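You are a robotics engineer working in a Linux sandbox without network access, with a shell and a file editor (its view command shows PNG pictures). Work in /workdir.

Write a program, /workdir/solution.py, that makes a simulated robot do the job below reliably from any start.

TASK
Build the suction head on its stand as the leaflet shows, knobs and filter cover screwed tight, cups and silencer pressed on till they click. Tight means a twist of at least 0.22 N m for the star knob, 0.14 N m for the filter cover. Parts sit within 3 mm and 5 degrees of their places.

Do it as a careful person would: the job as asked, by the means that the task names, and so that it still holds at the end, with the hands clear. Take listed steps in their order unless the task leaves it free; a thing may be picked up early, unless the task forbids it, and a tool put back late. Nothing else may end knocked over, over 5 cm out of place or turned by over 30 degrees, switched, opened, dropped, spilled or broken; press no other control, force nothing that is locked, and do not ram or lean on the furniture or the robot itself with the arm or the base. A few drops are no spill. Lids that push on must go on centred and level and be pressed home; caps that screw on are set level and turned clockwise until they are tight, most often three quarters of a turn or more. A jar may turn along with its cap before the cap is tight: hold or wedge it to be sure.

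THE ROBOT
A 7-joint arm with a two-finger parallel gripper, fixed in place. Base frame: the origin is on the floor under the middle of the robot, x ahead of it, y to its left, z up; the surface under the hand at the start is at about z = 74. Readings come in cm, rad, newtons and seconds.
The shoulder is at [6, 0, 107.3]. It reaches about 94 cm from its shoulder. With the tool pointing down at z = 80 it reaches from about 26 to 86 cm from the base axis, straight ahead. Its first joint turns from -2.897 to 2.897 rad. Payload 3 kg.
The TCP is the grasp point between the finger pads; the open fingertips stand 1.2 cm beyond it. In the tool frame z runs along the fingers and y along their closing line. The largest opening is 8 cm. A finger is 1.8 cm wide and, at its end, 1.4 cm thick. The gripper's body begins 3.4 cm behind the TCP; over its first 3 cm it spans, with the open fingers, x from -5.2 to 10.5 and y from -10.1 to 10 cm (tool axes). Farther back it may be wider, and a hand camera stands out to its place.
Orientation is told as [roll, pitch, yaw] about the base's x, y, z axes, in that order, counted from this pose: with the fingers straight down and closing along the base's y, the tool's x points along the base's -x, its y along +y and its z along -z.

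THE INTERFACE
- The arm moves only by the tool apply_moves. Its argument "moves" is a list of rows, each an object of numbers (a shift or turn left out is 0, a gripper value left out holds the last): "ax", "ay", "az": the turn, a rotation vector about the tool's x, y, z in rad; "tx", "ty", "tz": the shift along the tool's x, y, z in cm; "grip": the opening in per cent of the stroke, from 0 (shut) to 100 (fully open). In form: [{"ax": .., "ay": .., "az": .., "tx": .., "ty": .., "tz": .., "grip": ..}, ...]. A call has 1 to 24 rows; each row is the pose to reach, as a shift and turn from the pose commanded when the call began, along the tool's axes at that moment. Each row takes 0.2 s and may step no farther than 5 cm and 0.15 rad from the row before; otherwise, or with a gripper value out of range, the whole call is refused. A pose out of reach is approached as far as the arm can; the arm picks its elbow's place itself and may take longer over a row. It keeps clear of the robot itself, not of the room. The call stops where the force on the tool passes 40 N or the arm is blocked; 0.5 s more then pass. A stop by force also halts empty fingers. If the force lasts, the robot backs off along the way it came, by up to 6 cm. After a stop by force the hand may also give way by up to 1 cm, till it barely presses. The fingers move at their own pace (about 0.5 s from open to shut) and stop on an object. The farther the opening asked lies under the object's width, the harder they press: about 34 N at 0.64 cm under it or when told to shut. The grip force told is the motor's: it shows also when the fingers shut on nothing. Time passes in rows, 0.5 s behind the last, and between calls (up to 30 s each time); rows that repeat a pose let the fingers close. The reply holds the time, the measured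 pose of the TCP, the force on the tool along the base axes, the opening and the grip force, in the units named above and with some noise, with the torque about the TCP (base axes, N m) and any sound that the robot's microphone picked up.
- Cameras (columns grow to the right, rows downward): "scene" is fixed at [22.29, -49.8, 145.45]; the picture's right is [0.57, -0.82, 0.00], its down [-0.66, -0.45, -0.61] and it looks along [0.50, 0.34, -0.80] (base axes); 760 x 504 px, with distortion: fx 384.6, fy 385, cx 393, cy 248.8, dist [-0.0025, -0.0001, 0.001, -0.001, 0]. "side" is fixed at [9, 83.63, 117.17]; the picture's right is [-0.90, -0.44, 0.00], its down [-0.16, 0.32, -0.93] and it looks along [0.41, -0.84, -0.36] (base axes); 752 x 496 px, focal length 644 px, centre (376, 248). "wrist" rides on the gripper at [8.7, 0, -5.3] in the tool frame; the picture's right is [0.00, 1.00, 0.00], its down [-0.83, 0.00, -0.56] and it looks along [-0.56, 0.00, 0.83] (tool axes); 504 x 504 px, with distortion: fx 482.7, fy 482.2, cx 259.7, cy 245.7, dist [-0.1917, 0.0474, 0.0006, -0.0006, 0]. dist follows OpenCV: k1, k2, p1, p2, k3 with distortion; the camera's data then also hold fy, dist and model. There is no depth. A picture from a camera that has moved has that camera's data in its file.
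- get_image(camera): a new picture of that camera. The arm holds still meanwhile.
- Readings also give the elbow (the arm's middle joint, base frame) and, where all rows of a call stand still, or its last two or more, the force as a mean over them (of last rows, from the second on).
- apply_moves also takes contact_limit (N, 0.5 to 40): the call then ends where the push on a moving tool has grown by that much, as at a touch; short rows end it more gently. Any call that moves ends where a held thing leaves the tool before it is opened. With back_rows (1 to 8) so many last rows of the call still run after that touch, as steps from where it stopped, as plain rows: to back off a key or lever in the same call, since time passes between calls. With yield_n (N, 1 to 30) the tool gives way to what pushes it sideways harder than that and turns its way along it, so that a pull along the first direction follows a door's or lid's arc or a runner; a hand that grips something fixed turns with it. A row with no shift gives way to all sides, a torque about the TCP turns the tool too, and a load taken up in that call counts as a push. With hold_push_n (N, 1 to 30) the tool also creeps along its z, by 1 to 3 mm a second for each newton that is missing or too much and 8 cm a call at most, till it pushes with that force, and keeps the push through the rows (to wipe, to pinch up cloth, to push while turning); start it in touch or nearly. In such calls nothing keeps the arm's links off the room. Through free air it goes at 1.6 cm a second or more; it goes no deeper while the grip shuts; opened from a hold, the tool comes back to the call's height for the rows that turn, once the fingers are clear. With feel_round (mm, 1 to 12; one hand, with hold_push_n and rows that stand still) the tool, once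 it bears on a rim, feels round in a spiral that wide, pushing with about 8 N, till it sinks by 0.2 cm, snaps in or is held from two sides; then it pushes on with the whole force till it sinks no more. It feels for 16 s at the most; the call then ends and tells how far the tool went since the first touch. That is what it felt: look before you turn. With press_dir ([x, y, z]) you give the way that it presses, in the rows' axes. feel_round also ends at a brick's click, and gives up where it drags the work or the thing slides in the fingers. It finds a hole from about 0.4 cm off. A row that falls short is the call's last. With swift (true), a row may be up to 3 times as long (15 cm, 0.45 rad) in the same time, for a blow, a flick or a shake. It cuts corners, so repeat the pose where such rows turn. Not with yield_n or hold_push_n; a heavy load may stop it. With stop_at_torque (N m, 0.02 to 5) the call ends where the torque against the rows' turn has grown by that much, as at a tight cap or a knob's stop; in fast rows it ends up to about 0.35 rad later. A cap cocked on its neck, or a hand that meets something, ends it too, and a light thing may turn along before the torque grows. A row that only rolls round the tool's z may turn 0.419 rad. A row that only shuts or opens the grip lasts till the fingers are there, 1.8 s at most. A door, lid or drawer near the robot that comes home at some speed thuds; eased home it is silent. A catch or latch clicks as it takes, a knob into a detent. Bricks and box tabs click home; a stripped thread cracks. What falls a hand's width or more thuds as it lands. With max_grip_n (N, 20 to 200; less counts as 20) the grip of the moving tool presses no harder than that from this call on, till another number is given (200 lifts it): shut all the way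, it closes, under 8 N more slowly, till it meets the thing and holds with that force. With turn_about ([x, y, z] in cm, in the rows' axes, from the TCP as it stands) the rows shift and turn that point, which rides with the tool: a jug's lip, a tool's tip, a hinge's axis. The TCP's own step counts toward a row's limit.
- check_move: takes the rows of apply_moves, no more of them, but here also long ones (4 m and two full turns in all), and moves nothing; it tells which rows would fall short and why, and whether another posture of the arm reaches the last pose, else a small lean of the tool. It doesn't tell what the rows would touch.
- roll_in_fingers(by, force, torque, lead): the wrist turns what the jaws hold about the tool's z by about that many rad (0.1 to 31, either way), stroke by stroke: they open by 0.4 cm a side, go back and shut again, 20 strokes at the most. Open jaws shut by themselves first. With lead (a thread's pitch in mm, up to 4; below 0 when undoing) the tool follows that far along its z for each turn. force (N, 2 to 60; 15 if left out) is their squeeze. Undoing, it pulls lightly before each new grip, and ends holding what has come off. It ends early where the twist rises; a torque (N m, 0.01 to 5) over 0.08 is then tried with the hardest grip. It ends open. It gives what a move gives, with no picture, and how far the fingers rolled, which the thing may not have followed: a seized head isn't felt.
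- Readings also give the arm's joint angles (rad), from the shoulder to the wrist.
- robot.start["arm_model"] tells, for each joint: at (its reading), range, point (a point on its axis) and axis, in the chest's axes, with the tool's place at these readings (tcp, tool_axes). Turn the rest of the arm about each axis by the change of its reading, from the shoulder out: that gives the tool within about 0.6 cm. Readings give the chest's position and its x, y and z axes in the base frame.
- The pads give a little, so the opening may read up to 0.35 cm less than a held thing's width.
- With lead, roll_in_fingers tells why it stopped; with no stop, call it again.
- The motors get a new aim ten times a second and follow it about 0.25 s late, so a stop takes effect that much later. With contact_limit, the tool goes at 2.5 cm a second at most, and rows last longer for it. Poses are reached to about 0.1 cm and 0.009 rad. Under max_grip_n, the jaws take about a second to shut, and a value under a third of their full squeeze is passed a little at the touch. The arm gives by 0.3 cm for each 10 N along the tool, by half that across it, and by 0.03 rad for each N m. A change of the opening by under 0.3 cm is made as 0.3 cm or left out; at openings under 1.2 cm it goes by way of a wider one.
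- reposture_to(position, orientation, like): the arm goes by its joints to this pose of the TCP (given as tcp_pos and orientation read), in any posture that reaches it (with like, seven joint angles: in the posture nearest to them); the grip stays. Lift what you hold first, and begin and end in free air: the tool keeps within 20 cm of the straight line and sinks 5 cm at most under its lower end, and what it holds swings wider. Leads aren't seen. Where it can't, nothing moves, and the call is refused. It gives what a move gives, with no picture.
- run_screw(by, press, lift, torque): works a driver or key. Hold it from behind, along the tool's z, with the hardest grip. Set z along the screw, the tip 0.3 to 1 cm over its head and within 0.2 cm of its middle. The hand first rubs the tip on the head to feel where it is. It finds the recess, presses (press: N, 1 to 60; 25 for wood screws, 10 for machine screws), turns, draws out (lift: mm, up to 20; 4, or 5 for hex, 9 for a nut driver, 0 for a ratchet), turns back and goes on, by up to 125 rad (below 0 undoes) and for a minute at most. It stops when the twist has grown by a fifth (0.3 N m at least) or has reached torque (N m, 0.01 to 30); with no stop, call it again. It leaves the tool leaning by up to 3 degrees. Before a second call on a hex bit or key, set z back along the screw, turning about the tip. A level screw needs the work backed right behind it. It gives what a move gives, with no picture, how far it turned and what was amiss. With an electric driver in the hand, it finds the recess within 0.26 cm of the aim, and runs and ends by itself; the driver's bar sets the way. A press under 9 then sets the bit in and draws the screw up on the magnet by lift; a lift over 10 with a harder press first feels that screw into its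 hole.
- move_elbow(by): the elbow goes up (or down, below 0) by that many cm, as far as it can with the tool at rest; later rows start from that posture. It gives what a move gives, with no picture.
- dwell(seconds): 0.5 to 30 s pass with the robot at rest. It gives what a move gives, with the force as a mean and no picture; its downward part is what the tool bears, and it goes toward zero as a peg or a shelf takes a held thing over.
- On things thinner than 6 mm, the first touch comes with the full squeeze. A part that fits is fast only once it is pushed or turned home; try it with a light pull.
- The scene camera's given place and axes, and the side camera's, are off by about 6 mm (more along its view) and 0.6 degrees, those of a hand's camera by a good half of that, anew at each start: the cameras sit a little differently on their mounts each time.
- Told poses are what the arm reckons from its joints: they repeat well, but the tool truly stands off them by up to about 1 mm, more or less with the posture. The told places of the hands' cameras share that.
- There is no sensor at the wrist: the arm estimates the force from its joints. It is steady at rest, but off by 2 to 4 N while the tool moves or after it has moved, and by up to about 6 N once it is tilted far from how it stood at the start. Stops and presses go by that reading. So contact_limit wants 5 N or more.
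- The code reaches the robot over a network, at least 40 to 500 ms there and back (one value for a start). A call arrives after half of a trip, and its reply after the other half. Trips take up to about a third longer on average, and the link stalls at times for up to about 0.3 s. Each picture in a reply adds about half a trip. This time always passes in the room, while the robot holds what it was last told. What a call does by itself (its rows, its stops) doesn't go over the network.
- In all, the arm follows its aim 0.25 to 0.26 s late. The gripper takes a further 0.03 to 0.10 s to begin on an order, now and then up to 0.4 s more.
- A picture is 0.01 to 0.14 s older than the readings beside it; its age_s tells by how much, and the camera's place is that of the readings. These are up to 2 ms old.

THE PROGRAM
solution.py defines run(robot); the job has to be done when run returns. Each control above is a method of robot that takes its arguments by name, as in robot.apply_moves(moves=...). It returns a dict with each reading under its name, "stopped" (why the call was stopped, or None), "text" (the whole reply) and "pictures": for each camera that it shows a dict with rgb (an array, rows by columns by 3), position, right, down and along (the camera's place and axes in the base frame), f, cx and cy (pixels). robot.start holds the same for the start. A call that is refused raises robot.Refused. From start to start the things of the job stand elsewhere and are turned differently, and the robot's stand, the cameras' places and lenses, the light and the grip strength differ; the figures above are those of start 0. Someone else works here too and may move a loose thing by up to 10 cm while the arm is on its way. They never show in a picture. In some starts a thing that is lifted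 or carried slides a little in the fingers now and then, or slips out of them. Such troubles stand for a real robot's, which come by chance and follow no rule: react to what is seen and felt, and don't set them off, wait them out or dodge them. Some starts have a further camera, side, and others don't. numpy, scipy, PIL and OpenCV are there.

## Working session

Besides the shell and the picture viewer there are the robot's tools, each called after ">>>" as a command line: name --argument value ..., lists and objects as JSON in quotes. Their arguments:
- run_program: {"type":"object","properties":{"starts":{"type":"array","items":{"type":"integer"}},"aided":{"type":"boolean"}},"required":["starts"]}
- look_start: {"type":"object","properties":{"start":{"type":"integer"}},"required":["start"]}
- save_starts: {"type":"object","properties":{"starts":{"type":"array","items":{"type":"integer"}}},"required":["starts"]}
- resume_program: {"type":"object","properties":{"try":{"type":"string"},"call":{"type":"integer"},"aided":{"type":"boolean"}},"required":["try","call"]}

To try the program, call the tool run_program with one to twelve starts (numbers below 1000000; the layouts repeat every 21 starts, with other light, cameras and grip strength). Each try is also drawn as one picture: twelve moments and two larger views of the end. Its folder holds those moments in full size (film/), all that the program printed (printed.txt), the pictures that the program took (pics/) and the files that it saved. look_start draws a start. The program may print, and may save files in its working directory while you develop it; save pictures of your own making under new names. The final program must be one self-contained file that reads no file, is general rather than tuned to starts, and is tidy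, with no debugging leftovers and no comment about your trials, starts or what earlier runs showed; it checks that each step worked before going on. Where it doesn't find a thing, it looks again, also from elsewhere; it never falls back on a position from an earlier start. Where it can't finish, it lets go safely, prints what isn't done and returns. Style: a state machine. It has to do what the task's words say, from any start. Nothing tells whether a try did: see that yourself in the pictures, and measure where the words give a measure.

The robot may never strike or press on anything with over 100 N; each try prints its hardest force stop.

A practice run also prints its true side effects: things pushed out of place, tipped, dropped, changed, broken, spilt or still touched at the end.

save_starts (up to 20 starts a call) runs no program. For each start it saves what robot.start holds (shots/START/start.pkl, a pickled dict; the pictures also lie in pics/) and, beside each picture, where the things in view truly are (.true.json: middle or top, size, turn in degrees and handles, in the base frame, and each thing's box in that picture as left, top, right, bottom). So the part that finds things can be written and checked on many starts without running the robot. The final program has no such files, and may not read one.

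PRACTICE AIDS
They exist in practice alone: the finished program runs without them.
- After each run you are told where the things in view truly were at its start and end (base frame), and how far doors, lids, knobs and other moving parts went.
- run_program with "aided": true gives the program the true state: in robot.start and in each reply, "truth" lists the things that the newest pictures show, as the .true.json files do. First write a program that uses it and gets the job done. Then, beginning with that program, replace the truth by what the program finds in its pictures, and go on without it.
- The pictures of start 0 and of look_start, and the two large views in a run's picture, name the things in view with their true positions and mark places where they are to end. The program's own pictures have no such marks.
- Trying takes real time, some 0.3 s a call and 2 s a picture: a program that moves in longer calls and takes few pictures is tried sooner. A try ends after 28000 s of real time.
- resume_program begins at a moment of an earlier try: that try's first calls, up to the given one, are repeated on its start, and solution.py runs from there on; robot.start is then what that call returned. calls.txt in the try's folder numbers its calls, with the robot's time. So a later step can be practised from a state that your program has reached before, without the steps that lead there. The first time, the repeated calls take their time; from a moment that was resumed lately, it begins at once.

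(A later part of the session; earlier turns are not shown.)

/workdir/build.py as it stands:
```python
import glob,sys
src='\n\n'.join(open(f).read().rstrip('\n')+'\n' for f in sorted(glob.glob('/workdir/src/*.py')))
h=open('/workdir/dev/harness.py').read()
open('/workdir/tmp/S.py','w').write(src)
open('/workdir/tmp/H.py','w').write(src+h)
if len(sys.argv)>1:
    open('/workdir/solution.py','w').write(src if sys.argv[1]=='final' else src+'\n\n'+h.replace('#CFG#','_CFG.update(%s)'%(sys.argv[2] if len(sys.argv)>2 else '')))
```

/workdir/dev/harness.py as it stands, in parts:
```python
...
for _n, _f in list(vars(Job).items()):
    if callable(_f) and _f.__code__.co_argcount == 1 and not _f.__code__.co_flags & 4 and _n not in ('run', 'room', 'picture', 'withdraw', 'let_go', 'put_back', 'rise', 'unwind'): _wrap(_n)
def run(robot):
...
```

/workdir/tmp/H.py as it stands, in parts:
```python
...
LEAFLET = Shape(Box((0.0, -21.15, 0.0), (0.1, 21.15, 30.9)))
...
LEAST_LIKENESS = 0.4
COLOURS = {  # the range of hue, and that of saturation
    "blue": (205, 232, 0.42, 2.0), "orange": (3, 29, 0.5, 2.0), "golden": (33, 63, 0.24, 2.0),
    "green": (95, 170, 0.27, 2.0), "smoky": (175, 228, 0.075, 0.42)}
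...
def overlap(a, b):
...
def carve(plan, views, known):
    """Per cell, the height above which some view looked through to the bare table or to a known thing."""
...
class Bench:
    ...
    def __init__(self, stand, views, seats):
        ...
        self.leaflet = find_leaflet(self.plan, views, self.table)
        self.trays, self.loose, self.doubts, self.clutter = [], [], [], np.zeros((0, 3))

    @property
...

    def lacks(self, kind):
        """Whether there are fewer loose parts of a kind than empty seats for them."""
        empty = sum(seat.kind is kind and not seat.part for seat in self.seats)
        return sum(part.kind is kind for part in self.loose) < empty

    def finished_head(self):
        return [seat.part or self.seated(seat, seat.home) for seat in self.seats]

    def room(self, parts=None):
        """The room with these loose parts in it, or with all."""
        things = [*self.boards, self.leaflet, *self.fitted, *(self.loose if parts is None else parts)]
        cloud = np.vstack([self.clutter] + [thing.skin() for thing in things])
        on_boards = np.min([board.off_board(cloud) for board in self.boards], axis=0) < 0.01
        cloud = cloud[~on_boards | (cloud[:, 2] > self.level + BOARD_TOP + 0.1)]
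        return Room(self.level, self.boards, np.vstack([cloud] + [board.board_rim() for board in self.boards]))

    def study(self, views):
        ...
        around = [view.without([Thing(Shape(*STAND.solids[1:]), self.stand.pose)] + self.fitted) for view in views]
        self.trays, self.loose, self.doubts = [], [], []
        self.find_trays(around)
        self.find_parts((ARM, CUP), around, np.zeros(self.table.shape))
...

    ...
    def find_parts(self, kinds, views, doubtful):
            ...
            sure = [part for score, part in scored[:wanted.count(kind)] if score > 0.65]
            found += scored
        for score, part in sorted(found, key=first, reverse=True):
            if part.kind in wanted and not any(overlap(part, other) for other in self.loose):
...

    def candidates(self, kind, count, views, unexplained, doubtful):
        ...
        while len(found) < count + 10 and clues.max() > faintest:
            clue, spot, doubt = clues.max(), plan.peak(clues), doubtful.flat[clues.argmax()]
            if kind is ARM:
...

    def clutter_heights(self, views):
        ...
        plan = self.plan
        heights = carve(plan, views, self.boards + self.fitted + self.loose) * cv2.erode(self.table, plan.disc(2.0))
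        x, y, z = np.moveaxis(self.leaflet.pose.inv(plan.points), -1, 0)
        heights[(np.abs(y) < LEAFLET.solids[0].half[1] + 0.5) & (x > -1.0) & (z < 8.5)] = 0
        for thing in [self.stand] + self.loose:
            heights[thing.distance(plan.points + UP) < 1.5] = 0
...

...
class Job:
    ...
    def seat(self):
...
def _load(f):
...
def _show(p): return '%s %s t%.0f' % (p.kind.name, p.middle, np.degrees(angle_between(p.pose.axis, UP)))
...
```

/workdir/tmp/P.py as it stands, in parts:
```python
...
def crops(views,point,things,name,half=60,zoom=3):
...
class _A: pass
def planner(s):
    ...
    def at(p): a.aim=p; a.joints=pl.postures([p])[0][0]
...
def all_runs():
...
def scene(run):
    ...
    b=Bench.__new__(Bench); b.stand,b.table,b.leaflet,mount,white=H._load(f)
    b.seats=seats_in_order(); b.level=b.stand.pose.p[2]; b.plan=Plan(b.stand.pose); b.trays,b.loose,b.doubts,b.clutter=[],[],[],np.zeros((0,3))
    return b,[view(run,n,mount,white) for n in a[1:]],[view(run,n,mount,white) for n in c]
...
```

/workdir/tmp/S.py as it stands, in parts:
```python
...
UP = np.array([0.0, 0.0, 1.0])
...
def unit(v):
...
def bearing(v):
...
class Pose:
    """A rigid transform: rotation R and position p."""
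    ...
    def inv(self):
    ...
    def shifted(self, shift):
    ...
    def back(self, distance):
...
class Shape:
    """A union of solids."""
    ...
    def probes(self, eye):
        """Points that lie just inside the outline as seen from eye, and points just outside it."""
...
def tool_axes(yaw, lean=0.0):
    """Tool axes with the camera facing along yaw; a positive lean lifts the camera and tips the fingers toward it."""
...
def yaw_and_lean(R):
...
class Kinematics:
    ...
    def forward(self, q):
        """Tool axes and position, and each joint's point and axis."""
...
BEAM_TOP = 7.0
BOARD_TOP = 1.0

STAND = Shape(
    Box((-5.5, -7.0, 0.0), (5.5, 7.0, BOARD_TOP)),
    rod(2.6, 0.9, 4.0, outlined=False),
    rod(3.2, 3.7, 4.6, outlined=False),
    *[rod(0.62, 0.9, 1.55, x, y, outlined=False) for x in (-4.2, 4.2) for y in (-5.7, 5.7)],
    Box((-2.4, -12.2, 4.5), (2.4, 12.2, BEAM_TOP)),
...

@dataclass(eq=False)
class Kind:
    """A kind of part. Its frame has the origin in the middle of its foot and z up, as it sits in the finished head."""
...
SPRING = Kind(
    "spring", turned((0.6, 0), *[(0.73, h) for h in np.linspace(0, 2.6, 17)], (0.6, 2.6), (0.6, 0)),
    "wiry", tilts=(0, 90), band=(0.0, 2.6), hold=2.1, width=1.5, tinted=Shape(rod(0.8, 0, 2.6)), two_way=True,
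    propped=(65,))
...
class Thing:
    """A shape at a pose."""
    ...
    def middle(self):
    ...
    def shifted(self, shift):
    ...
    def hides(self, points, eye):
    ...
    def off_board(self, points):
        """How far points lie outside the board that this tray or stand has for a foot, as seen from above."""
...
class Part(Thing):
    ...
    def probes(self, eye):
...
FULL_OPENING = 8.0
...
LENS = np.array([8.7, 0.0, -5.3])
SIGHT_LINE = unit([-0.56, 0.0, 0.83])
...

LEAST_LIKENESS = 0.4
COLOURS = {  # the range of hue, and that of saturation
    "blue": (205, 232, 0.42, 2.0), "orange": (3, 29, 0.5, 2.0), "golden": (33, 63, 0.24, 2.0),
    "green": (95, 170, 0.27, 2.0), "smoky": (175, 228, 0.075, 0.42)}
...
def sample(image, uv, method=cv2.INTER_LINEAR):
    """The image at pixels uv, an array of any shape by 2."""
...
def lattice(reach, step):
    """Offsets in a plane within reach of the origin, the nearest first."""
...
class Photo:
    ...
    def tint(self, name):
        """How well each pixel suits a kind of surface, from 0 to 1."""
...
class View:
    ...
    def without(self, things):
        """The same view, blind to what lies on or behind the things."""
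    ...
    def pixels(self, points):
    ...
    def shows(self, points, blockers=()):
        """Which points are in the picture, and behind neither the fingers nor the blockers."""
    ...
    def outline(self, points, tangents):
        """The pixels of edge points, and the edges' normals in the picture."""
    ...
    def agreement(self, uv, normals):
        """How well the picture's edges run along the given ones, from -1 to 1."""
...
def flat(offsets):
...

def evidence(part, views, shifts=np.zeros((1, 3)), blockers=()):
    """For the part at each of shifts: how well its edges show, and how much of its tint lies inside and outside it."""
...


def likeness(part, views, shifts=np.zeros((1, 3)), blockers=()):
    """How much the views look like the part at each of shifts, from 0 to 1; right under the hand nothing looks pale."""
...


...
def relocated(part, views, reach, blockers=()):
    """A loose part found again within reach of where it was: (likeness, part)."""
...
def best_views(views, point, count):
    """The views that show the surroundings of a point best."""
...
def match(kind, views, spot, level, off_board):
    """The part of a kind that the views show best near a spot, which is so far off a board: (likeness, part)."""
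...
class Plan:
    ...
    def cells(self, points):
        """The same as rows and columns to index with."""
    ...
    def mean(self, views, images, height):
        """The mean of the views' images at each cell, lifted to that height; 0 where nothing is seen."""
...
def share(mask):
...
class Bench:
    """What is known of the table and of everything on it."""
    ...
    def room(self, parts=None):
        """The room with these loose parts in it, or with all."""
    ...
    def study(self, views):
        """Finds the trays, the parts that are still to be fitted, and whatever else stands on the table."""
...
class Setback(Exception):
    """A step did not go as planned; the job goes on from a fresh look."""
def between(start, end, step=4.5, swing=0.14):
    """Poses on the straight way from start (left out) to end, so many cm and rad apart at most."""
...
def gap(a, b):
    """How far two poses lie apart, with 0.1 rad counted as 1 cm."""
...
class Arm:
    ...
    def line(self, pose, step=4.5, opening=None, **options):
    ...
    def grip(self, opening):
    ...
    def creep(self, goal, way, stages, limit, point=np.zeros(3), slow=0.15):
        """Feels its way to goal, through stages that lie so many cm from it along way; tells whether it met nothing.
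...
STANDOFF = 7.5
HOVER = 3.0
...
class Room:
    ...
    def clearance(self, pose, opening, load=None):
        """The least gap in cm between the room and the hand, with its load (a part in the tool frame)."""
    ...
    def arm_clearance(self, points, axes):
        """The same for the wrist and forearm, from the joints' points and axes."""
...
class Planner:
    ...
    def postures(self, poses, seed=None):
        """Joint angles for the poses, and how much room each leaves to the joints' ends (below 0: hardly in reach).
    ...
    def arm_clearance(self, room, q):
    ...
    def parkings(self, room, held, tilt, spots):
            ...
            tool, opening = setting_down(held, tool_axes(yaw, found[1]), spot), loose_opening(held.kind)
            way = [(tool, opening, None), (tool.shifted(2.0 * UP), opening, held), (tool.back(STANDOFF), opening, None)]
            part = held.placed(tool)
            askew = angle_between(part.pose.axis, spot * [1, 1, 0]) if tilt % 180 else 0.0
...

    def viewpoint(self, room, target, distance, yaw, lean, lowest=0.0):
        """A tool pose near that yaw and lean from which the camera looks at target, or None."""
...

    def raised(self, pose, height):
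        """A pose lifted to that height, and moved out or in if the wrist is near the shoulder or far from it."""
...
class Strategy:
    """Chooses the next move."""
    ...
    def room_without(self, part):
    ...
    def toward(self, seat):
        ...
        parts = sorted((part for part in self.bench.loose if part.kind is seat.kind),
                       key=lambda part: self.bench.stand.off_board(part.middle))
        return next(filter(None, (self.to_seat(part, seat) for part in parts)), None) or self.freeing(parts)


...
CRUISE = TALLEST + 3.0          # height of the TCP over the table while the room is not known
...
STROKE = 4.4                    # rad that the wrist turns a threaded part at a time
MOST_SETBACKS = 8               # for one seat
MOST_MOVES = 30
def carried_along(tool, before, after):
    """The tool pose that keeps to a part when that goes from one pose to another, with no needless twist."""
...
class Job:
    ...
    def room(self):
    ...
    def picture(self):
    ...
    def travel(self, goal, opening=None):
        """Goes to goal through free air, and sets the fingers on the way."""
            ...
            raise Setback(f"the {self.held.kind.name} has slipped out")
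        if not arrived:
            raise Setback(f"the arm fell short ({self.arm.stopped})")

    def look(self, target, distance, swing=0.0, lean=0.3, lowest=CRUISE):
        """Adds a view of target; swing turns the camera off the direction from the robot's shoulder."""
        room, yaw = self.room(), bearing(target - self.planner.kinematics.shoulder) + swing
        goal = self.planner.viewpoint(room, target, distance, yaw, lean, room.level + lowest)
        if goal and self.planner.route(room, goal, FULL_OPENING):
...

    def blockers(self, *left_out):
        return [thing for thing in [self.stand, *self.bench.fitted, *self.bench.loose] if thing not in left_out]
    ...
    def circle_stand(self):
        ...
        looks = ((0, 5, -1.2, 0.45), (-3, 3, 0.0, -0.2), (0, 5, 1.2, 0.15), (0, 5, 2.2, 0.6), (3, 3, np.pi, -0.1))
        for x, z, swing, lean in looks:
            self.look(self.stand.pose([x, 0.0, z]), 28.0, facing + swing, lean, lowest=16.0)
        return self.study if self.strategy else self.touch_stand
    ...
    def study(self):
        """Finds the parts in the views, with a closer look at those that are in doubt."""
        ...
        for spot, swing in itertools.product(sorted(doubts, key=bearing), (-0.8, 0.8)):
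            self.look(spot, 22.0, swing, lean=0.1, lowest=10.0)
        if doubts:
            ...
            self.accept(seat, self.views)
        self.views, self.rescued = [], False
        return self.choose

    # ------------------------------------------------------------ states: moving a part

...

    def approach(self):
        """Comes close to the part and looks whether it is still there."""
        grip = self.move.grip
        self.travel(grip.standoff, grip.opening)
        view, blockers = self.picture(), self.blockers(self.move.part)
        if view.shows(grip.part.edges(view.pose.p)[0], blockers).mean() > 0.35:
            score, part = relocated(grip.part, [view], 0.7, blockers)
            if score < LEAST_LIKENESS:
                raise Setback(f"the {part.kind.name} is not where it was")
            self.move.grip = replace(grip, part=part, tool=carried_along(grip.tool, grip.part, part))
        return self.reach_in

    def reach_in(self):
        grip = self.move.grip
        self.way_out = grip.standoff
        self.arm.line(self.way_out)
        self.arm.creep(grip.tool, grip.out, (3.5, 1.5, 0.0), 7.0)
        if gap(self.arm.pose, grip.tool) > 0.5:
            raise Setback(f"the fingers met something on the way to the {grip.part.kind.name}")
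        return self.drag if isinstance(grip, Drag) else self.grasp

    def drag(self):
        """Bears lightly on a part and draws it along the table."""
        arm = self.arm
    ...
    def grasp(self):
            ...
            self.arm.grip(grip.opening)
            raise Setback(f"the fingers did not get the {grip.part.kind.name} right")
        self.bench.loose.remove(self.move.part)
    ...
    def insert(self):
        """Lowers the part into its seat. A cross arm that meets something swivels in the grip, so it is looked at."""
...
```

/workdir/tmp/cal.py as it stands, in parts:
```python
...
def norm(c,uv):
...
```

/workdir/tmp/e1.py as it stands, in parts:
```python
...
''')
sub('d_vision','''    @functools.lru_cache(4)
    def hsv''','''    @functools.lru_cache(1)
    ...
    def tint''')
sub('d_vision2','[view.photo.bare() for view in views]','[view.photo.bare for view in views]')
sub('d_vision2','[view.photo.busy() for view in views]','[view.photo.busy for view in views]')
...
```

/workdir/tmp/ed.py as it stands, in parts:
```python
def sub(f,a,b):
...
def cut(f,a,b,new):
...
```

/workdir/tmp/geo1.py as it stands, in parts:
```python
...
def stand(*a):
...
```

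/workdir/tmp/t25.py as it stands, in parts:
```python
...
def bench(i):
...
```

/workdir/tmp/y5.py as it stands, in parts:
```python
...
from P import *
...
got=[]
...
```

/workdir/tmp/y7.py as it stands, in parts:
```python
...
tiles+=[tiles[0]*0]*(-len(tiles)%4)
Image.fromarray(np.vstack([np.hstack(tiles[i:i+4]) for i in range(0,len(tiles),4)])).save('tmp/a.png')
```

```bash
cd /workdir; cp -r src tmp/src_ctx10; python3 - <<'E'
import sys; sys.path.insert(0,'tmp')
from ed import *
sub('g_job','''        if not arrived:
            raise Setback(f"the arm fell short ({self.arm.stopped})")
''','''        if not arrived:
            raise Setback(f"the arm fell short ({self.arm.stopped})")
        self.arm.aim = self.arm.pose
''')
cut('d_vision2','def evidence(','def likeness(','''def coils(spring, view, slide):
    """How well the stripes on a spring's near side suit its coils, from 0 to 1, at each slide in the picture."""
    turns = bearing(spring.pose.inv(view.pose.p)) + np.linspace(-0.8, 0.8, 5)[:, None]
    heights = np.arange(0.25, 2.35, 0.1)
    points = np.stack(np.broadcast_arrays(0.67 * np.cos(turns), 0.67 * np.sin(turns), heights), -1)
    tone = np.sqrt(sample(view.photo.rgb, view.pixels(spring.pose(points)) + slide[:, None]).mean(3))
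    tone -= tone.mean(2, keepdims=True)
    wave = np.exp(1j * (turns - 2 * np.pi * heights / COIL_PITCH))
    return np.sqrt(2) * np.abs((tone * wave).mean((1, 2))) / (tone.std((1, 2)) + 0.08)


def evidence(part, views, shifts=np.zeros((1, 3)), blockers=()):
    """For the part at each of shifts: how well its edges show, and how much of its tint lies inside and outside it."""
    total, weights = np.zeros((3, len(shifts))), 0.0
    for view in views:
        points, tangents = part.edges(view.pose.p)
        few = slice(None, None, len(points) // 100 + 1)
        points, tangents, (inner, outer) = points[few], tangents[few], part.probes(view.pose.p)
        seen = view.shows(np.vstack([points, inner, outer]), blockers)
        on_edge, inside, outside = np.split(seen, [len(points), len(points) + len(inner)])
        if on_edge.mean() > 0.15 and inside.any() and outside.any():
            slide = (view.pixels(part.middle + shifts) - view.pixels(part.middle))[:, None]
            uv, normals = view.outline(points[on_edge], tangents[on_edge])
            edges = view.agreement(uv + slide, normals).mean(1)
            inner, outer = view.pixels(inner[inside]) + slide, view.pixels(outer[outside]) + slide
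            inner_tint, outer_tint = (sample(view.photo.tint(part.kind.tint), uv) for uv in (inner, outer))
            if part.kind.tint == "golden":
                inner_tint = np.maximum(inner_tint, 0.6 * (sample(view.photo.rgb, inner).max(2) > GLARE))
            if part.kind is SPRING:
                edges += 0.5 * np.maximum(coils(part, view, slide) - edges, 0.0)
            total += on_edge.mean() ** 2 * np.array([edges, inner_tint.mean(1), outer_tint.mean(1)])
            weights += on_edge.mean() ** 2
    return total / (weights + 0.05 * len(views) + 0.01)


''')
sub('d_vision','LEAST_LIKENESS = 0.4\n','LEAST_LIKENESS = 0.4\nGLARE = 240\n')
sub('c_models','BOARD_TOP = 1.0\n','BOARD_TOP = 1.0\nCOIL_PITCH = 0.41\n')
E
python3 build.py
cat > tmp/z1.py <<'E'
import sys,time; sys.path.insert(0,'/workdir/tmp')
from P import *
L=H._load('/workdir/data/layouts.pk'); R=all_runs()
for s in map(int,sys.argv[1:]):
    b,views,close=scene(R[s]); print(s,R[s],len(views),len(close),[ (q.middle,b.stand.pose.inv(q.middle)) for q in L[s%21] if q.kind is SPRING and not q.standing])
    m0=H.match
    def m(kind,vs,spot,*a):
        r=m0(kind,vs,spot,*a)
        if kind is SPRING: print('   spot',spot,'%.2f'%r[0],H._show(r[1]),b.stand.pose.inv(r[1].middle),len(vs))
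        return r
    H.match=m; t=time.process_time(); b.study(views+close); print(time.process_time()-t); H.match=m0
E
(python3 tmp/z1.py 32 102 > tmp/o1 2>&1 &) ; python3 tmp/z1.py 104 103 > tmp/o2 2>&1; sleep 5; cat tmp/o1 tmp/o2
```

```text
32 026_start32 23 4 []
   spot [34.88 25.14 74.  ] 0.74 spring [34.95 25.2  75.3 ] t0 [-13.51  11.99   1.3 ] 4
   spot [88.94 -5.05 74.  ] 0.39 spring [88.56 -5.11 75.3 ] t0 [  2.89 -47.37   1.3 ] 4
   spot [38.52 50.32 74.  ] 0.73 spring [38.55 50.08 76.3 ] t0 [ 6.65 27.01  2.3 ] 4
   spot [34.02 31.08 74.  ] 0.70 spring [34.26 31.01 75.3 ] t0 [-9.88 16.58  1.3 ] 4
   spot [107.84  35.42  74.  ] 0.12 spring [108.47  34.56  75.3 ] t0 [ 45.03 -33.45   1.3 ] 1
   spot [106.42  36.83  74.  ] 0.11 spring [105.68  37.31  75.3 ] t0 [ 45.01 -29.54   1.3 ] 1
   spot [104.16  39.09  74.  ] 0.14 spring [103.35  39.65  75.3 ] t0 [ 45.03 -26.23   1.3 ] 1
   spot [122.85  20.45  74.  ] 0.10 spring [123.91  21.41  75.3 ] t0 [ 46.64 -53.67   1.3 ] 2
   spot [109.25  34.    74.  ] 0.11 spring [108.5   34.51  75.3 ] t0 [ 45.03 -33.51   1.3 ] 2
   spot [124.26  19.03  74.  ] 0.10 spring [123.17  19.35  75.3 ] t0 [ 44.65 -54.6    1.3 ] 2
   spot [71.02 72.71 74.  ] 0.12 spring [69.81 73.56 75.3 ] t0 [45.35 21.46  1.3 ] 1
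   spot [68.19 75.53 74.  ] 0.12 spring [68.57 74.86 75.3 ] t0 [45.4  23.26  1.3 ] 1
   spot [69.6  74.12 74.  ] 0.11 spring [69.78 73.62 75.3 ] t0 [45.37 21.53  1.3 ] 1
   spot [121.43  21.86  74.  ] 0.09 spring [121.76  21.01  75.3 ] t0 [ 44.83 -52.43   1.3 ] 2
22.475773323
102 028_start102 23 6 [(array([56.72, 34.53, 74.59]), array([3.55, 8.22, 0.6 ]))]
   spot [20.42 47.11 74.  ] 0.63 spring [20.33 47.29 75.3 ] t0 [-13.13  42.99   1.3 ] 4
   spot [59.17 47.99 74.  ] 0.65 spring [59.34 47.85 75.3 ] t0 [14.82 15.79  1.3 ] 4
   spot [56.63 34.69 74.  ] 0.47 spring [56.63 34.57 74.72] t90 [3.51 8.31 0.73] 4
   spot [24.95 45.98 74.  ] 0.63 spring [24.63 45.79 76.3 ] t0 [-11.15  38.89   2.3 ] 4
   spot [62.54 71.75 74.  ] 0.15 spring [62.71 70.4  74.73] t90 [33.16 29.33  0.73] 2
   spot [116.06   0.8   74.  ] 0.10 spring [116.95   0.49  75.3 ] t0 [ 22.01 -58.45   1.3 ] 4
   spot [30.62 26.19 74.  ] 0.15 spring [29.94 25.46 74.73] t90 [-21.79  20.77   0.73] 4
   spot [117.47   2.21  74.  ] 0.10 spring [118.85   1.57  75.3 ] t0 [ 24.12 -59.03   1.3 ] 4
   spot [114.64  -0.62  74.  ] 0.09 spring [114.95  -0.65  74.73] t90 [ 19.79 -57.85   0.73] 4
   spot [59.15 67.79 74.  ] 0.14 spring [59.92 66.98 74.73] t90 [28.77 28.89  0.73] 3
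   spot [95.37 44.06 74.  ] 0.17 spring [94.79 45.34 74.73] t90 [ 38.1  -11.08   0.73] 2
   spot [113.23  -2.03  74.  ] 0.10 spring [113.89  -3.22  75.3 ] t0 [ 17.22 -58.91   1.3 ] 4
   spot [122.56   7.87  74.  ] 0.08 spring [123.26   7.59  74.73] t90 [ 31.5  -57.9    0.73] 4
   spot [111.82  -4.01  74.  ] 0.10 spring [112.7   -5.18  75.3 ] t0 [ 14.99 -59.45   1.3 ] 4
21.770899694
104 028_start104 23 16 [(array([63.53, 13.25, 74.64]), array([12.55, 17.24,  0.65]))]
   spot [48.98 -7.99 73.99] 0.74 spring [47.95 -7.84 76.3 ] t0 [-3.03 -3.86  2.31] 4
   spot [ 49.39 -31.99  73.99] 0.37 spring [ 49.29 -32.01  75.29] t0 [ -1.7  -28.02   1.3 ] 4
   spot [40.58 -6.79 73.99] 0.59 spring [40.53 -6.88 75.29] t0 [-10.46  -2.89   1.3 ] 4
   spot [66.17 27.62 73.99] 0.58 spring [66.27 27.7  75.29] t0 [15.29 31.68  1.3 ] 4
   spot [62.98 13.22 73.99] 0.43 spring [63.51 13.22 74.72] t90 [12.53 17.2   0.73] 4
   spot [71.78 16.82 73.99] 0.12 spring [72.79 17.2  75.29] t0 [21.81 21.18  1.3 ] 4
   spot [50.58 -9.19 73.99] 0.37 spring [50.14 -7.81 75.72] t90 [-0.84 -3.82  1.73] 4
   spot [30.58 10.41 73.99] 0.05 spring [31.82 10.55 75.29] t0 [-19.16  14.54   1.3 ] 4
   spot [72.18 18.82 73.99] 0.10 spring [72.93 19.21 75.29] t0 [21.95 23.19  1.3 ] 4
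   spot [47.78 -9.59 73.99] 0.14 spring [47.38 -8.84 75.2 ] t63 [-3.61 -4.85  1.21] 4
   spot [30.58  8.01 73.99] 0.12 spring [29.23  7.39 74.72] t90 [-21.75  11.38   0.73] 4
   spot [50.58 -6.79 73.99] 0.35 spring [50.22 -7.79 75.72] t90 [-0.76 -3.8   1.73] 4
   spot [48.18 -5.99 73.99] 0.24 spring [47.96 -7.34 76.29] t0 [-3.02 -3.35  2.3 ] 4
   spot [30.58  6.01 73.99] 0.05 spring [31.75  6.63 75.29] t0 [-19.23  10.62   1.3 ] 4
25.388440946
103 028_start103 23 6 []
   spot [47.58 41.68 74.  ] 0.70 spring [48.23 42.41 76.3 ] t0 [ 2.98 -5.14  2.3 ] 2
   spot [27.21 47.32 74.  ] 0.66 spring [27.28 47.3  75.3 ] t0 [-8.37 13.14  1.3 ] 4
   spot [30.04 36.58 74.  ] 0.41 spring [29.91 36.15 75.3 ] t0 [-14.4   3.4   1.3] 4
   spot [11.35 81.82 74.  ] 0.64 spring [11.27 81.47 75.3 ] t0 [ 4.5  48.61  1.3 ] 4
   spot [32.   81.55 74.  ] 0.59 spring [32.07 81.49 75.3 ] t0 [19.21 33.9   1.3 ] 4
   spot [47.29 39.7  74.  ] 0.48 spring [47.38 40.98 75.3 ] t0 [ 1.37 -5.55  1.3 ] 3
   spot [57.45 81.56 74.  ] 0.10 spring [57.46 81.3  74.73] t90 [37.02 15.81  0.73] 1
   spot [52.92 84.96 74.  ] 0.19 spring [52.98 84.5  74.74] t90 [36.12 21.24  0.73] 2
   spot [60.56 88.07 74.  ] 0.10 spring [59.6  87.09 75.3 ] t0 [42.63 18.38  1.3 ] 1
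22.944987478
```

```bash
cd /workdir; cat > tmp/z2.py <<'E'
import sys,time; sys.path.insert(0,'/workdir/tmp')
from P import *
L=H._load('/workdir/data/layouts.pk'); R=all_runs()
s=32; b,views,close=scene(R[s])
sp=[q for q in L[s%21] if q.kind is SPRING]
for q in sp: print(q.middle,b.stand.pose.inv(q.middle),q.tilt)
q=min(sp,key=lambda q:b.stand.off_board(q.middle))
vs=[v.without([b.leaflet]).without([Thing(Shape(*STAND.solids[1:]), b.stand.pose)]) for v in views+close]
good=[v for v in vs if v.shows(q.middle[None])[0]]
print([(v.n,round(v.shows(q.edges(v.pose.p)[0]).mean(),2),round(likeness(q,[v])[0],2)) for v in good])
crops([v for v in views+close if v.shows(q.middle[None])[0]][:8],q.middle,[q],'tmp/a.png',half=40,zoom=3)
print(match(SPRING,best_views(vs,q.middle,4),q.middle*[1,1,0]+74*UP,74.0,b.stand.off_board(q.middle))[0])
for s in (102,104):
    b,views,close=scene(R[s]); vs=[v.without([b.leaflet]).without([Thing(Shape(*STAND.solids[1:]), b.stand.pose)]) for v in views+close]
    q=[q for q in L[s%21] if q.kind is SPRING and not q.standing][0]
    bv=best_views(vs,q.middle,4); sc,p=match(SPRING,bv,q.middle*[1,1,0]+74*UP,74.0,b.stand.off_board(q.middle)); print(s,sc)
    for v in bv: print('  ',v.n,'%.0f'%np.linalg.norm(v.pose.p-p.middle),v.shows(p.edges(v.pose.p)[0]).mean().round(2),evidence(p,[v])[:,0],coils(p,v,np.zeros((1,1,2))))
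E
python3 tmp/z2.py
```

```text
[38.63 50.   76.17] [ 6.65 26.9   2.17] 2.0925390340739682e-06
[34.93 25.16 75.17] [-13.55  11.98   1.17] 2.08616256713905e-06
[34.3  30.98 75.16] [-9.88 16.54  1.17] 2.0762938146180157e-06
[59.87 26.36 76.3 ] [ 4.92 -4.83  2.3 ] 2.1389266092779084e-06
[(28, np.float64(0.63), np.float64(0.52)), (30, np.float64(0.65), np.float64(0.34)), (43, np.float64(0.77), np.float64(0.7)), (53, np.float64(0.69), np.float64(0.55)), (58, np.float64(0.78), np.float64(0.52)), (60, np.float64(0.68), np.float64(0.58))]
0.6598936404912928
102 0.4717734673551822
   61 32 0.96 [0.46 0.68 0.02] [0.65]
   51 33 0.57 [0.38 0.83 0.13] [0.44]
   58 34 0.59 [0.36 0.84 0.17] [0.5]
   46 43 0.79 [0.41 0.82 0.21] [0.54]
104 0.42742807087394874
   48 42 1.0 [0.42 0.73 0.05] [0.75]
   45 42 1.0 [0.48 0.48 0.01] [0.78]
   58 45 1.0 [0.31 0.72 0.01] [0.42]
   25 46 1.0 [0.36 0.5  0.01] [0.67]
```

View /workdir/tmp/a.png

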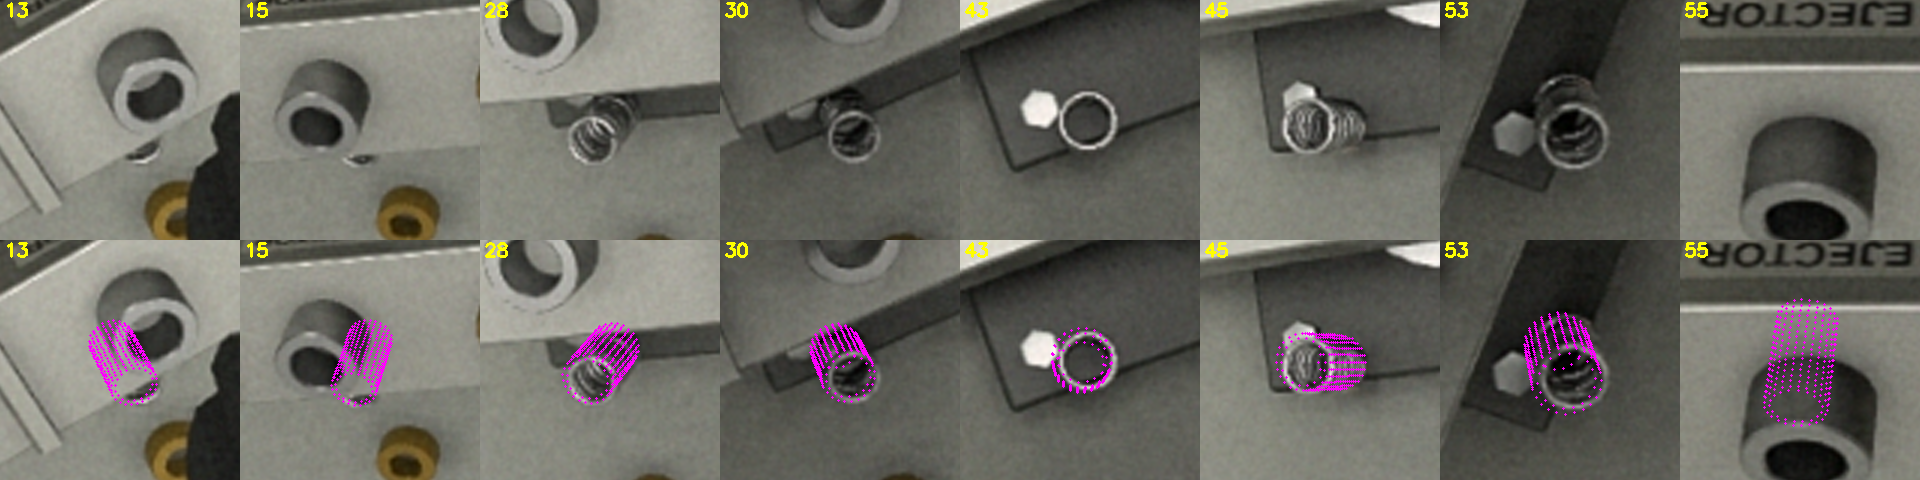

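```bash
cd /workdir; cat > tmp/z3.py <<'E'
import sys,time; sys.path.insert(0,'/workdir/tmp')
from P import *
L=H._load('/workdir/data/layouts.pk'); R=all_runs()
s=32; b,views,close=scene(R[s])
q=min([q for q in L[s%21] if q.kind is SPRING],key=lambda q:b.stand.off_board(q.middle))
f=Bench.candidates
def g(self,kind,count,views,unexplained,doubtful):
    plan=self.plan
    if kind is SPRING:
        disc=plan.disc(min(kind.shape.radius, 2.0) - 0.3)
        ims=[view.photo.tint(kind.tint) * mask * view.photo.busy for view, mask in zip(views, unexplained)]
        c=plan.mean(views,ims,1.0 + 0.3 * kind.shape.middle[2]); r,k=plan.cells(q.middle)
        print('doubtful',doubtful[r,k],'clue',c[r-2:r+3,k-2:k+3].mean())
        cl=cv2.GaussianBlur(cv2.filter2D(c * (1 - 0.85 * doubtful), -1, share(disc)), (0, 0), 1.0); print(cl[r,k])
        Image.fromarray(np.uint8(np.clip(np.dstack([cl*600,cl*600,cl*600+doubtful*80]),0,255))).resize((1400,820)).save('tmp/a.png')
    r=f(self,kind,count,views,unexplained,doubtful)
    for sc,p in r:
        if np.linalg.norm(p.middle-q.middle)<3: print(kind.name,sc,H._show(p))
    return r
Bench.candidates=g
b.study(views+close)
E
python3 tmp/z3.py
```

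```text
doubtful 0 clue 0.16959591
0.17393928017822047
```

View /workdir/tmp/a.png

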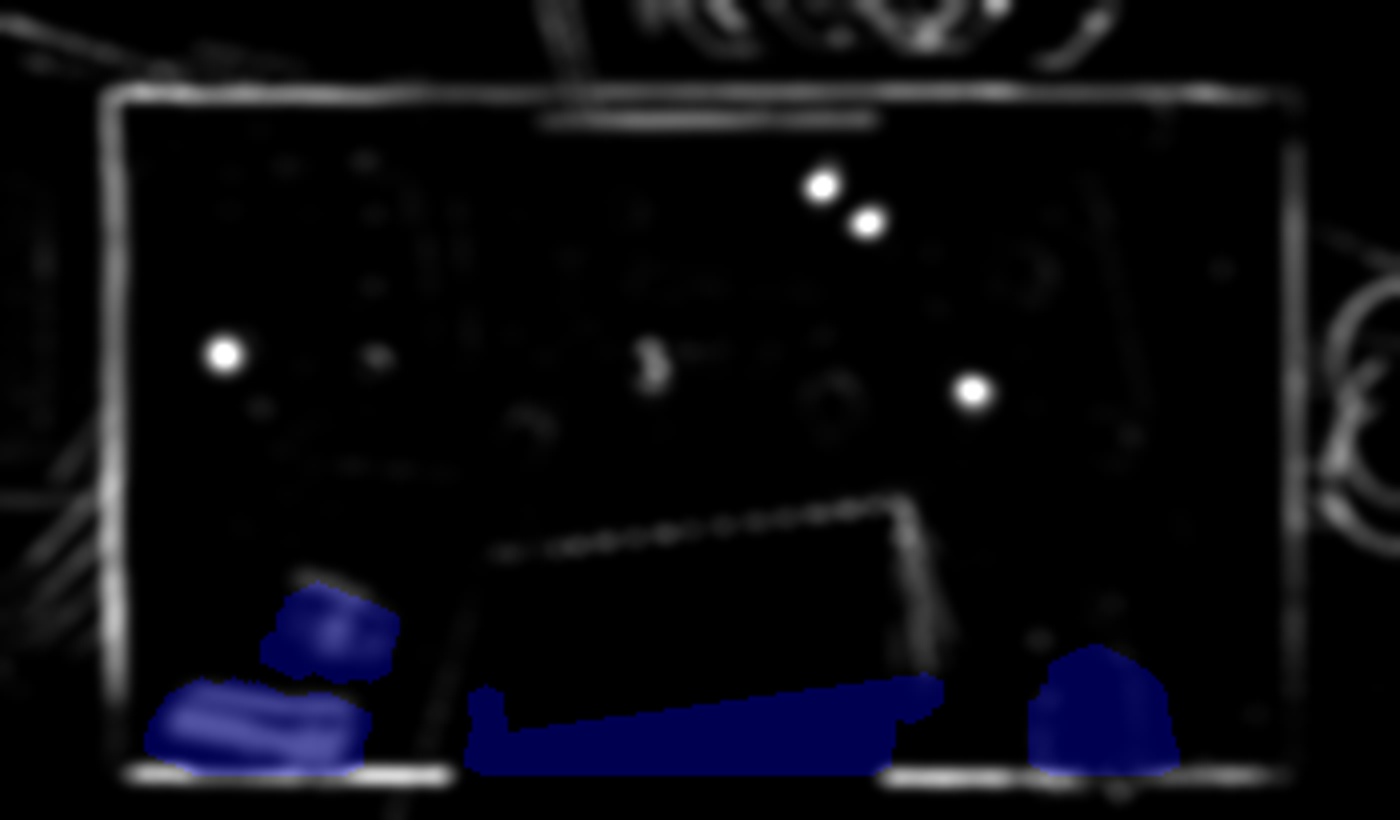

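```bash
cd /workdir; python3 - <<'E'
import sys; sys.path.insert(0,'tmp')
from ed import *
sub('d_vision2','edges += 0.5 * np.maximum(coils','edges += 0.75 * np.maximum(coils')
sub('d_vision','LEAST_LIKENESS = 0.4\n','LEAST_LIKENESS = 0.4\nLEAST_GUESS = 0.3               # a likeness that is worth a try while no better part is found\n')
sub('d_vision2','''        self.trays, self.loose, self.doubts, self.clutter = [], [], [], np.zeros((0, 3))
''','''        self.trays, self.loose, self.guesses, self.doubts, self.clutter = [], [], [], [], np.zeros((0, 3))
        self.missed = []        # parts that were not there when the hand came for them
''')
cut('d_vision2','    def lacks(self, kind):','    def finished_head','''    def lacks(self, kind):
        """Whether fewer loose parts of a kind are clearly seen than there are empty seats for them."""
        empty = sum(seat.kind is kind and not seat.part for seat in self.seats)
        return sum(part.kind is kind and part not in self.guesses for part in self.loose) < empty

    def times_missed(self, part):
        return sum(other.kind is part.kind and overlap(part, other) for other in self.missed)

    def open_table(self, margin):
        """The cells that lie so far inside the table's edges, and not under the leaflet."""
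        x, y, z = np.moveaxis(self.leaflet.pose.inv(self.plan.points), -1, 0)
        covered = (np.abs(y) < LEAFLET.solids[0].half[1] + 0.5) & (x > -1.0) & (z < 8.5)
        return cv2.erode(self.table, self.plan.disc(margin)) * ~covered

''')
sub('d_vision2','''        self.trays, self.loose, self.doubts = [], [], []
''','''        self.trays, self.loose, self.guesses, self.doubts = [], [], [], []
''')
cut('d_vision2','''            found += scored
''','''            clue, spot, doubt =''','''            found += [(score - 0.1 * max(0, self.times_missed(part) - 1), part) for score, part in scored]
        for score, part in sorted(found, key=first, reverse=True):
            if part.kind in wanted and not any(overlap(part, other) for other in self.loose):
                if score > LEAST_GUESS:
                    wanted.remove(part.kind)
                    self.loose.append(part)
                if score < LEAST_LIKENESS:
                    self.guesses.append(part)
                if score > 0.2 and (score < 0.62 or part.tilt > 0.1):
                    self.doubts.append(part.middle)

    def clues(self, kind, views, unexplained):
        """Per cell in reach, how much of a kind's tint shows there; long grey lines are edges of other things."""
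        plan, grey = self.plan, kind.tint not in COLOURS
        images = (view.photo.tint(kind.tint) * mask * (view.photo.busy if grey else 1.0)
                  for view, mask in zip(views, unexplained))
        clues = plan.mean(views, images, 1.0 + 0.3 * kind.shape.middle[2])
        if grey:
            clues -= np.maximum(*(cv2.morphologyEx(clues, cv2.MORPH_OPEN, np.ones(line)) for line in ((1, 21), (21, 1))))
        return clues * self.open_table(0.8) * (np.linalg.norm(plan.points[..., :2], axis=2) < 98.0)

    def candidates(self, kind, count, views, unexplained, doubtful):
        """Scored parts of a kind, the best first, wherever its tint shows in the views."""
        plan, disc = self.plan, self.plan.disc(min(kind.shape.radius, 2.0) - 0.3)
        clues = self.clues(kind, views, unexplained) * (1 - 0.85 * doubtful)
        clues = cv2.GaussianBlur(cv2.filter2D(clues, -1, share(disc)), (0, 0), 1.0)
        found, good_clues, faintest = [], [], 0.02
        while len(found) < count + 16 and clues.max() > faintest:
''')
cut('d_vision2','''        heights = carve(plan, views, self.boards + self.fitted + self.loose)''','''        for thing in [self.stand] + self.loose:''','''        heights = carve(plan, views, self.boards + self.fitted + self.loose) * self.open_table(2.0)
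''')
s=open('tmp/P.py').read().replace("b.trays,b.loose,b.doubts,b.clutter=[],[],[],np.zeros((0,3))","b.trays,b.loose,b.doubts,b.clutter=[],[],[],np.zeros((0,3)); b.missed=[]; b.guesses=[]"); open('tmp/P.py','w').write(s)
E
python3 build.py; cp tmp/H.py /tmp/H_b.py
nohup python3 tmp/y5.py 0 b > tmp/o1 2>&1 &
nohup python3 tmp/y5.py 1 b > tmp/o2 2>&1 &
sleep 3; grep -h seen_at runs/02[1-7]*/log.txt | awk '{k=$4; for(i=5;i<NF-1;i++) k=k"_"$i; print k"@"$(NF-1), $NF}' | sort | awk '{a[$1]=a[$1]" "$2; n[$1]++} END{for(k in a){split(a[k],v," "); print k, n[k], "low", v[1],v[2],v[3],v[4],v[5],v[6], "med", v[int(n[k]/2)+1]}}' | sort
```

```text
collar@4.2 96 low 0.02 0.03 0.04 0.04 0.05 0.06 med 0.75
cross_arm@7.0 44 low 0.00 0.68 0.68 0.69 0.69 0.71 med 0.74
cup@5.2 84 low 0.00 0.03 0.03 0.03 0.03 0.03 med 0.86
cup@5.45 88 low 0.00 0.01 0.01 0.01 0.02 0.02 med 0.83
ejector@7.05 38 low 0.00 0.00 0.00 0.00 0.00 0.00 med 0.74
filter_cover@7.0 18 low 0.66 0.66 0.66 0.67 0.67 0.67 med 0.68
filter_cover@7.43 25 low 0.54 0.55 0.59 0.61 0.62 0.62 med 0.65
filter_element@7.8 26 low 0.09 0.68 0.72 0.72 0.73 0.74 med 0.78
silencer@3.35 22 low 0.00 0.00 0.00 0.00 0.84 0.85 med 0.86
silencer@3.6 26 low 0.00 0.00 0.00 0.00 0.84 0.84 med 0.88
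spring@1.57 89 low 0.08 0.15 0.23 0.29 0.29 0.58 med 0.72
star_knob@8.0 37 low 0.02 0.64 0.66 0.68 0.69 0.70 med 0.74
star_knob@8.92 43 low 0.05 0.62 0.63 0.64 0.64 0.64 med 0.73
```

```bash
cd /workdir; cat > tmp/z4.py <<'E'
import sys,time; sys.path.insert(0,'/workdir/tmp')
from P import *
b,m=H._load('tmp/r101.pk'); pl=planner(101); S=Strategy(pl,b); room=S.room_without(m.part); pl.at(m.grip.standoff)
self=pl; goal=m.down.shifted(HOVER*UP); opening=m.part.kind.width; load=m.grip.held
start, q_goal = self.arm.aim, self.postures([goal])[0]
print(start.p,yaw_and_lean(start.R),pl.arm.joints,goal.p,yaw_and_lean(goal.R),self.postures([goal]),'leaflet',b.leaflet.pose.p,bearing(b.leaflet.pose.R[:,0]))
for margin, height in itertools.product((0.2,), room.level + np.array([0, 10, 15, 20, 25, 32, 40])):
    up, over = self.raised(start, height), self.raised(goal, height)
    (q_up,), (ease_up,) = self.postures([up], [self.arm.joints])
    (q_over,), (ease_over,) = self.postures([over], q_goal)
    print(height,'ease',ease_up,ease_over,up.p,over.p)
    q = q_up + np.outer(np.linspace(0, 1, 120), q_over - q_up)
    R, p, _, _ = self.kinematics.forward(q)
    across, q_across = [up], []
    for i in range(1, len(q) - 1):
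        if len(between(across[-1], Pose(R[i + 1], p[i + 1]))) > 1:
            across.append(Pose(R[i], p[i])); q_across.append(q[i])
    way = []
    for pose in [up, *across, over, goal]:
        way += between(way[-1] if way else start, pose)
    needs = [min(margin, 0.4 * min(gap(pose, start), gap(pose, goal)) - 0.3) for pose in way]
    print('   bad',[(i,len(way),pose.p,round(room.clearance(pose, opening, load),2),round(room.clearance(pose, opening),2)) for i,(pose, need) in enumerate(zip(way, needs)) if not(need < 0 or room.clearance(pose, opening, load) > need)][:5],'arm',min(self.arm_clearance(room, q) for q in q_across))
E
python3 tmp/z4.py
```

```text
[38.35 43.99 81.84] (np.float64(2.60409530713913), np.float64(0.6000000000000001)) [ 1.34  0.49 -0.29  2.16 -0.77  0.7  -0.87] [68.35  9.01 78.64] (np.float64(-0.5235987755982996), np.float64(0.6000000000000002)) (array([[-0.01,  0.95,  0.08,  1.33,  0.25,  1.38,  0.46]]), array([0.63])) leaflet [66.28 39.28 74.19] -0.06120588020516038
73.99696665606831 ease 0.7770775628745229 0.6273937129069579 [38.35 43.99 81.84] [68.35  9.01 78.64]
   bad [(3, 27, array([42.57, 41.98, 81.52]), np.float64(-0.61), np.float64(-0.61)), (4, 27, array([44.54, 40.83, 81.33]), np.float64(-0.57), np.float64(-0.57)), (5, 27, array([46.41, 39.59, 81.11]), np.float64(-0.62), np.float64(-0.62)), (6, 27, array([48.18, 38.27, 80.87]), np.float64(-0.81), np.float64(-0.81)), (7, 27, array([49.86, 36.9 , 80.61]), np.float64(-0.6), np.float64(-0.6))] arm -3.6052384796606005
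83.99696665606831 ease 0.7646872365663927 0.8115975365799768 [38.35 43.99 84.  ] [65.67  8.9  84.  ]
   bad [(4, 28, array([44.14, 40.36, 83.74]), np.float64(-0.45), np.float64(-0.45)), (23, 28, array([64.38, 11.79, 83.29]), np.float64(-0.76), np.float64(-0.76)), (24, 28, array([65.1 , 10.2 , 83.65]), np.float64(-0.58), np.float64(-0.58)), (26, 28, array([67.01,  8.95, 81.32]), np.float64(0.0), np.float64(0.0))] arm 0.5662141684130964
88.99696665606831 ease 0.7495728537220915 0.9670242506071262 [38.35 43.99 89.  ] [63.17  8.79 89.  ]
   bad [(28, 30, array([66.62,  8.94, 82.09]), np.float64(-0.16), np.float64(-0.16))] arm 4.857319727379815
93.99696665606831 ease 0.7536401888578316 1.1115574086033755 [38.35 43.99 94.  ] [60.68  8.68 94.  ]
   bad [(30, 32, array([66.43,  8.93, 82.48]), np.float64(-0.03), np.float64(-0.03))] arm 9.181676649394966
98.99696665606831 ease 0.776922980162032 1.1190340758440556 [38.35 43.99 99.  ] [58.18  8.58 99.  ]
   bad [(33, 35, array([66.65,  8.94, 82.03]), np.float64(-0.18), np.float64(-0.18))] arm 13.491082344309962
105.99696665606831 ease 0.8413777639877537 1.0624188871662332 [ 38.35  43.99 106.  ] [ 54.68   8.43 106.  ]
   bad [(36, 38, array([66.4 ,  8.93, 82.55]), np.float64(0.01), np.float64(0.01))] arm 23.165386358787252
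113.99696665606831 ease 0.9598353930790503 1.1718622403927355 [ 38.35  43.99 114.  ] [ 53.68   8.39 114.  ]
   bad [(41, 43, array([66.72,  8.94, 82.57]), np.float64(-0.02), np.float64(-0.02))] arm 40.67883879921011
```

```bash
cd /workdir; python3 - <<'E'
import sys; sys.path.insert(0,'tmp')
from ed import *
cut('f_plan','    def viewpoint(self','''@dataclass
class Move''','''    def viewpoint(self, room, target, distance, yaw, lean, lowest, blockers):
        """A tool pose near that yaw and lean from which the camera looks past the blockers at target, or None."""
        turns = sorted(itertools.product(np.arange(-12, 12) * np.pi / 12, np.arange(-0.3, 0.91, 0.15)),
                       key=lambda way: 0.4 * abs(way[0]) + abs(way[1] - lean))
        poses, around = [], target + flat(lattice(0.7, 0.7))
        for swing, tip in turns:
            R = tool_axes(yaw + swing, tip)
            p = target - R @ (LENS + distance * SIGHT_LINE)
            poses.append(Pose(R, p - R @ SIGHT_LINE * min(0.0, p[2] - lowest) / (R @ SIGHT_LINE)[2]))
        for some in (poses[:20], poses[20:]):
            for pose, q, ease in zip(some, *self.postures(some)):
                if (ease > 0.1 and not any(blocker.hides(around, pose(LENS)).any() for blocker in blockers)
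                        and min(room.clearance(pose, FULL_OPENING), self.arm_clearance(room, q)) > 2.0):
                    return pose
        return None

    def ascent(self, foot, q, height, clear):
        """A pose at that height which can be reached from foot in a clear line, with its joint angles; or None.

        The best line takes the wrist out or in if it is near the shoulder or far from it."""
        rise, out = max(0.0, height - foot.p[2]), (foot.back(21.0).p - self.kinematics.shoulder) * [1, 1, 0]
        wanting = np.clip(np.linalg.norm(out), 30.0, 58.0) - np.linalg.norm(out)
        backward = -foot.axis * [1, 1, 0] * min(rise, 15.0)
        for aside in (unit(out) * np.clip(wanting, -0.5 * rise, 0.4 * rise), np.zeros(3), backward):
            top = foot.shifted(rise * UP + aside)
            if clear(between(foot, top)):
                (q_top,), (ease,) = self.postures([top], [q])
                if ease > -0.5 or not rise:
                    return top, q_top
        return None

    def route(self, room, goal, opening, load=None):
        """Poses that lead to goal: up, across by the joints, and down, as low as is clear; or None."""
        def clear(poses):
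            needs = [min(margin, 0.4 * min(gap(pose, start), gap(pose, goal)) - 0.3) for pose in poses]
            return all(need < 0 or room.clearance(pose, opening, load) > need for pose, need in zip(poses, needs))

        start, ((q_goal,), (ease,)) = self.arm.aim, self.postures([goal])
        for margin, height in itertools.product((2.5, 1.0, 0.2), room.level + np.array([0, 10, 15, 20, 25, 32, 40])):
            ends = self.ascent(start, self.arm.joints, height, clear), self.ascent(goal, q_goal, height, clear)
            if ease < -0.5 or not all(ends):
                continue
            (up, q_up), (over, q_over) = ends
            q = q_up + np.outer(np.linspace(0, 1, 120), q_over - q_up)
            R, p, _, _ = self.kinematics.forward(q)
            across, q_across = [up], []
            for i in range(1, len(q) - 1):
                if len(between(across[-1], Pose(R[i + 1], p[i + 1]))) > 1:
                    across.append(Pose(R[i], p[i]))
                    q_across.append(q[i])
            way = []
            for pose in [*across, over, goal]:
                way += between(way[-1] if way else start, pose)
            if clear(way) and all(self.arm_clearance(room, q) > 0.5 for q in q_across):
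                return way
        return None


''')
sub('f_plan','''            way = [(tool, opening, None), (tool.shifted(2.0 * UP), opening, held), (tool.back(STANDOFF), opening, None)]
''','''            way = [(tool, opening, None), (tool.back(STANDOFF), opening, None)]
            way[1:1] = [(tool.shifted(height * UP), opening, held) for height in (HOVER, STANDOFF)]
''')
sub('f_plan','''                       key=lambda part: self.bench.stand.off_board(part.middle))''','''                       key=lambda part: (self.bench.times_missed(part) + (part in self.bench.guesses),
                                         self.bench.stand.off_board(part.middle)))''')
sub('g_job','''    def look(self, target, distance, swing=0.0, lean=0.3, lowest=CRUISE):''','''    def look(self, target, distance, swing=0.0, lean=0.3, lowest=CRUISE, past=()):''')
sub('g_job','room.level + lowest)','room.level + lowest, past)')
sub('g_job','''            self.look(spot, 22.0, swing, lean=0.1, lowest=10.0)''','''            self.look(spot, 22.0, swing, lean=0.1, lowest=10.0, past=[self.stand, *self.bench.fitted])''')
sub('g_job','''        for x, z, swing, lean in looks:
            self.look(self.stand.pose([x, 0.0, z]), 28.0, facing + swing, lean, lowest=16.0)''','''        facing += 0.4 * np.sin(2.4 * (self.surveys - 1))
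        for x, z, swing, lean in looks:
            self.look(self.stand.pose([x, 0.0, z]), 28.0, facing + swing, lean, lowest=16.0)''')
sub('g_job','''        self.views, self.rescued = [], False
        return self.choose
''','''        self.views, self.rescued = [], False
        complete = not any(self.bench.lacks(seat.kind) for seat in self.seats)
        return self.choose if complete or self.surveys >= 3 else self.survey
''')
cut('g_job','    def approach(self):','    def drag(self):','''    def approach(self):
        """Comes close to the part and looks whether it is still there; at a second try it is felt for anyway."""
        grip = self.move.grip
        self.travel(grip.standoff, grip.opening)
        view, blockers = self.picture(), self.blockers(self.move.part)
        if view.shows(grip.part.edges(view.pose.p)[0], blockers).mean() > 0.35:
            score, part = relocated(grip.part, [view], 0.7, blockers)
            if score > LEAST_LIKENESS:
                self.move.grip = replace(grip, part=part, tool=carried_along(grip.tool, grip.part, part))
            elif not self.bench.times_missed(part):
                raise self.miss(f"the {part.kind.name} is not where it was")
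        return self.reach_in

    def reach_in(self):
        grip = self.move.grip
        self.way_out = grip.standoff
        self.arm.line(self.way_out)
        self.arm.creep(grip.tool, grip.out, (3.5, 1.5, 0.0), 7.0)
        if gap(self.arm.pose, grip.tool) > 0.5:
            raise self.miss(f"the fingers met something on the way to the {grip.part.kind.name}")
        return self.drag if isinstance(grip, Drag) else self.grasp

''')
sub('g_job','''raise Setback(f"the fingers did not get the''','''raise self.miss(f"the fingers did not get the''')
sub('g_job','''    def blockers(self, *left_out):''','''    def miss(self, why):
        """The setback of not getting at the chosen part."""
        self.bench.missed.append(self.move.part)
        return Setback(why)

    def blockers(self, *left_out):''')
sub('g_job','MOST_SETBACKS = 8               #','MOST_SETBACKS = 10              #')
s=open('dev/harness.py').read().replace("callable(_f) and _f.__code__.co_argcount == 1","callable(_f) and _f.__code__.co_argcount == 1"); open('dev/harness.py','w').write(s)
E
sleep 240; ls tmp/y5_b | wc -l; cat tmp/o1 tmp/o2
```

```text
29
```

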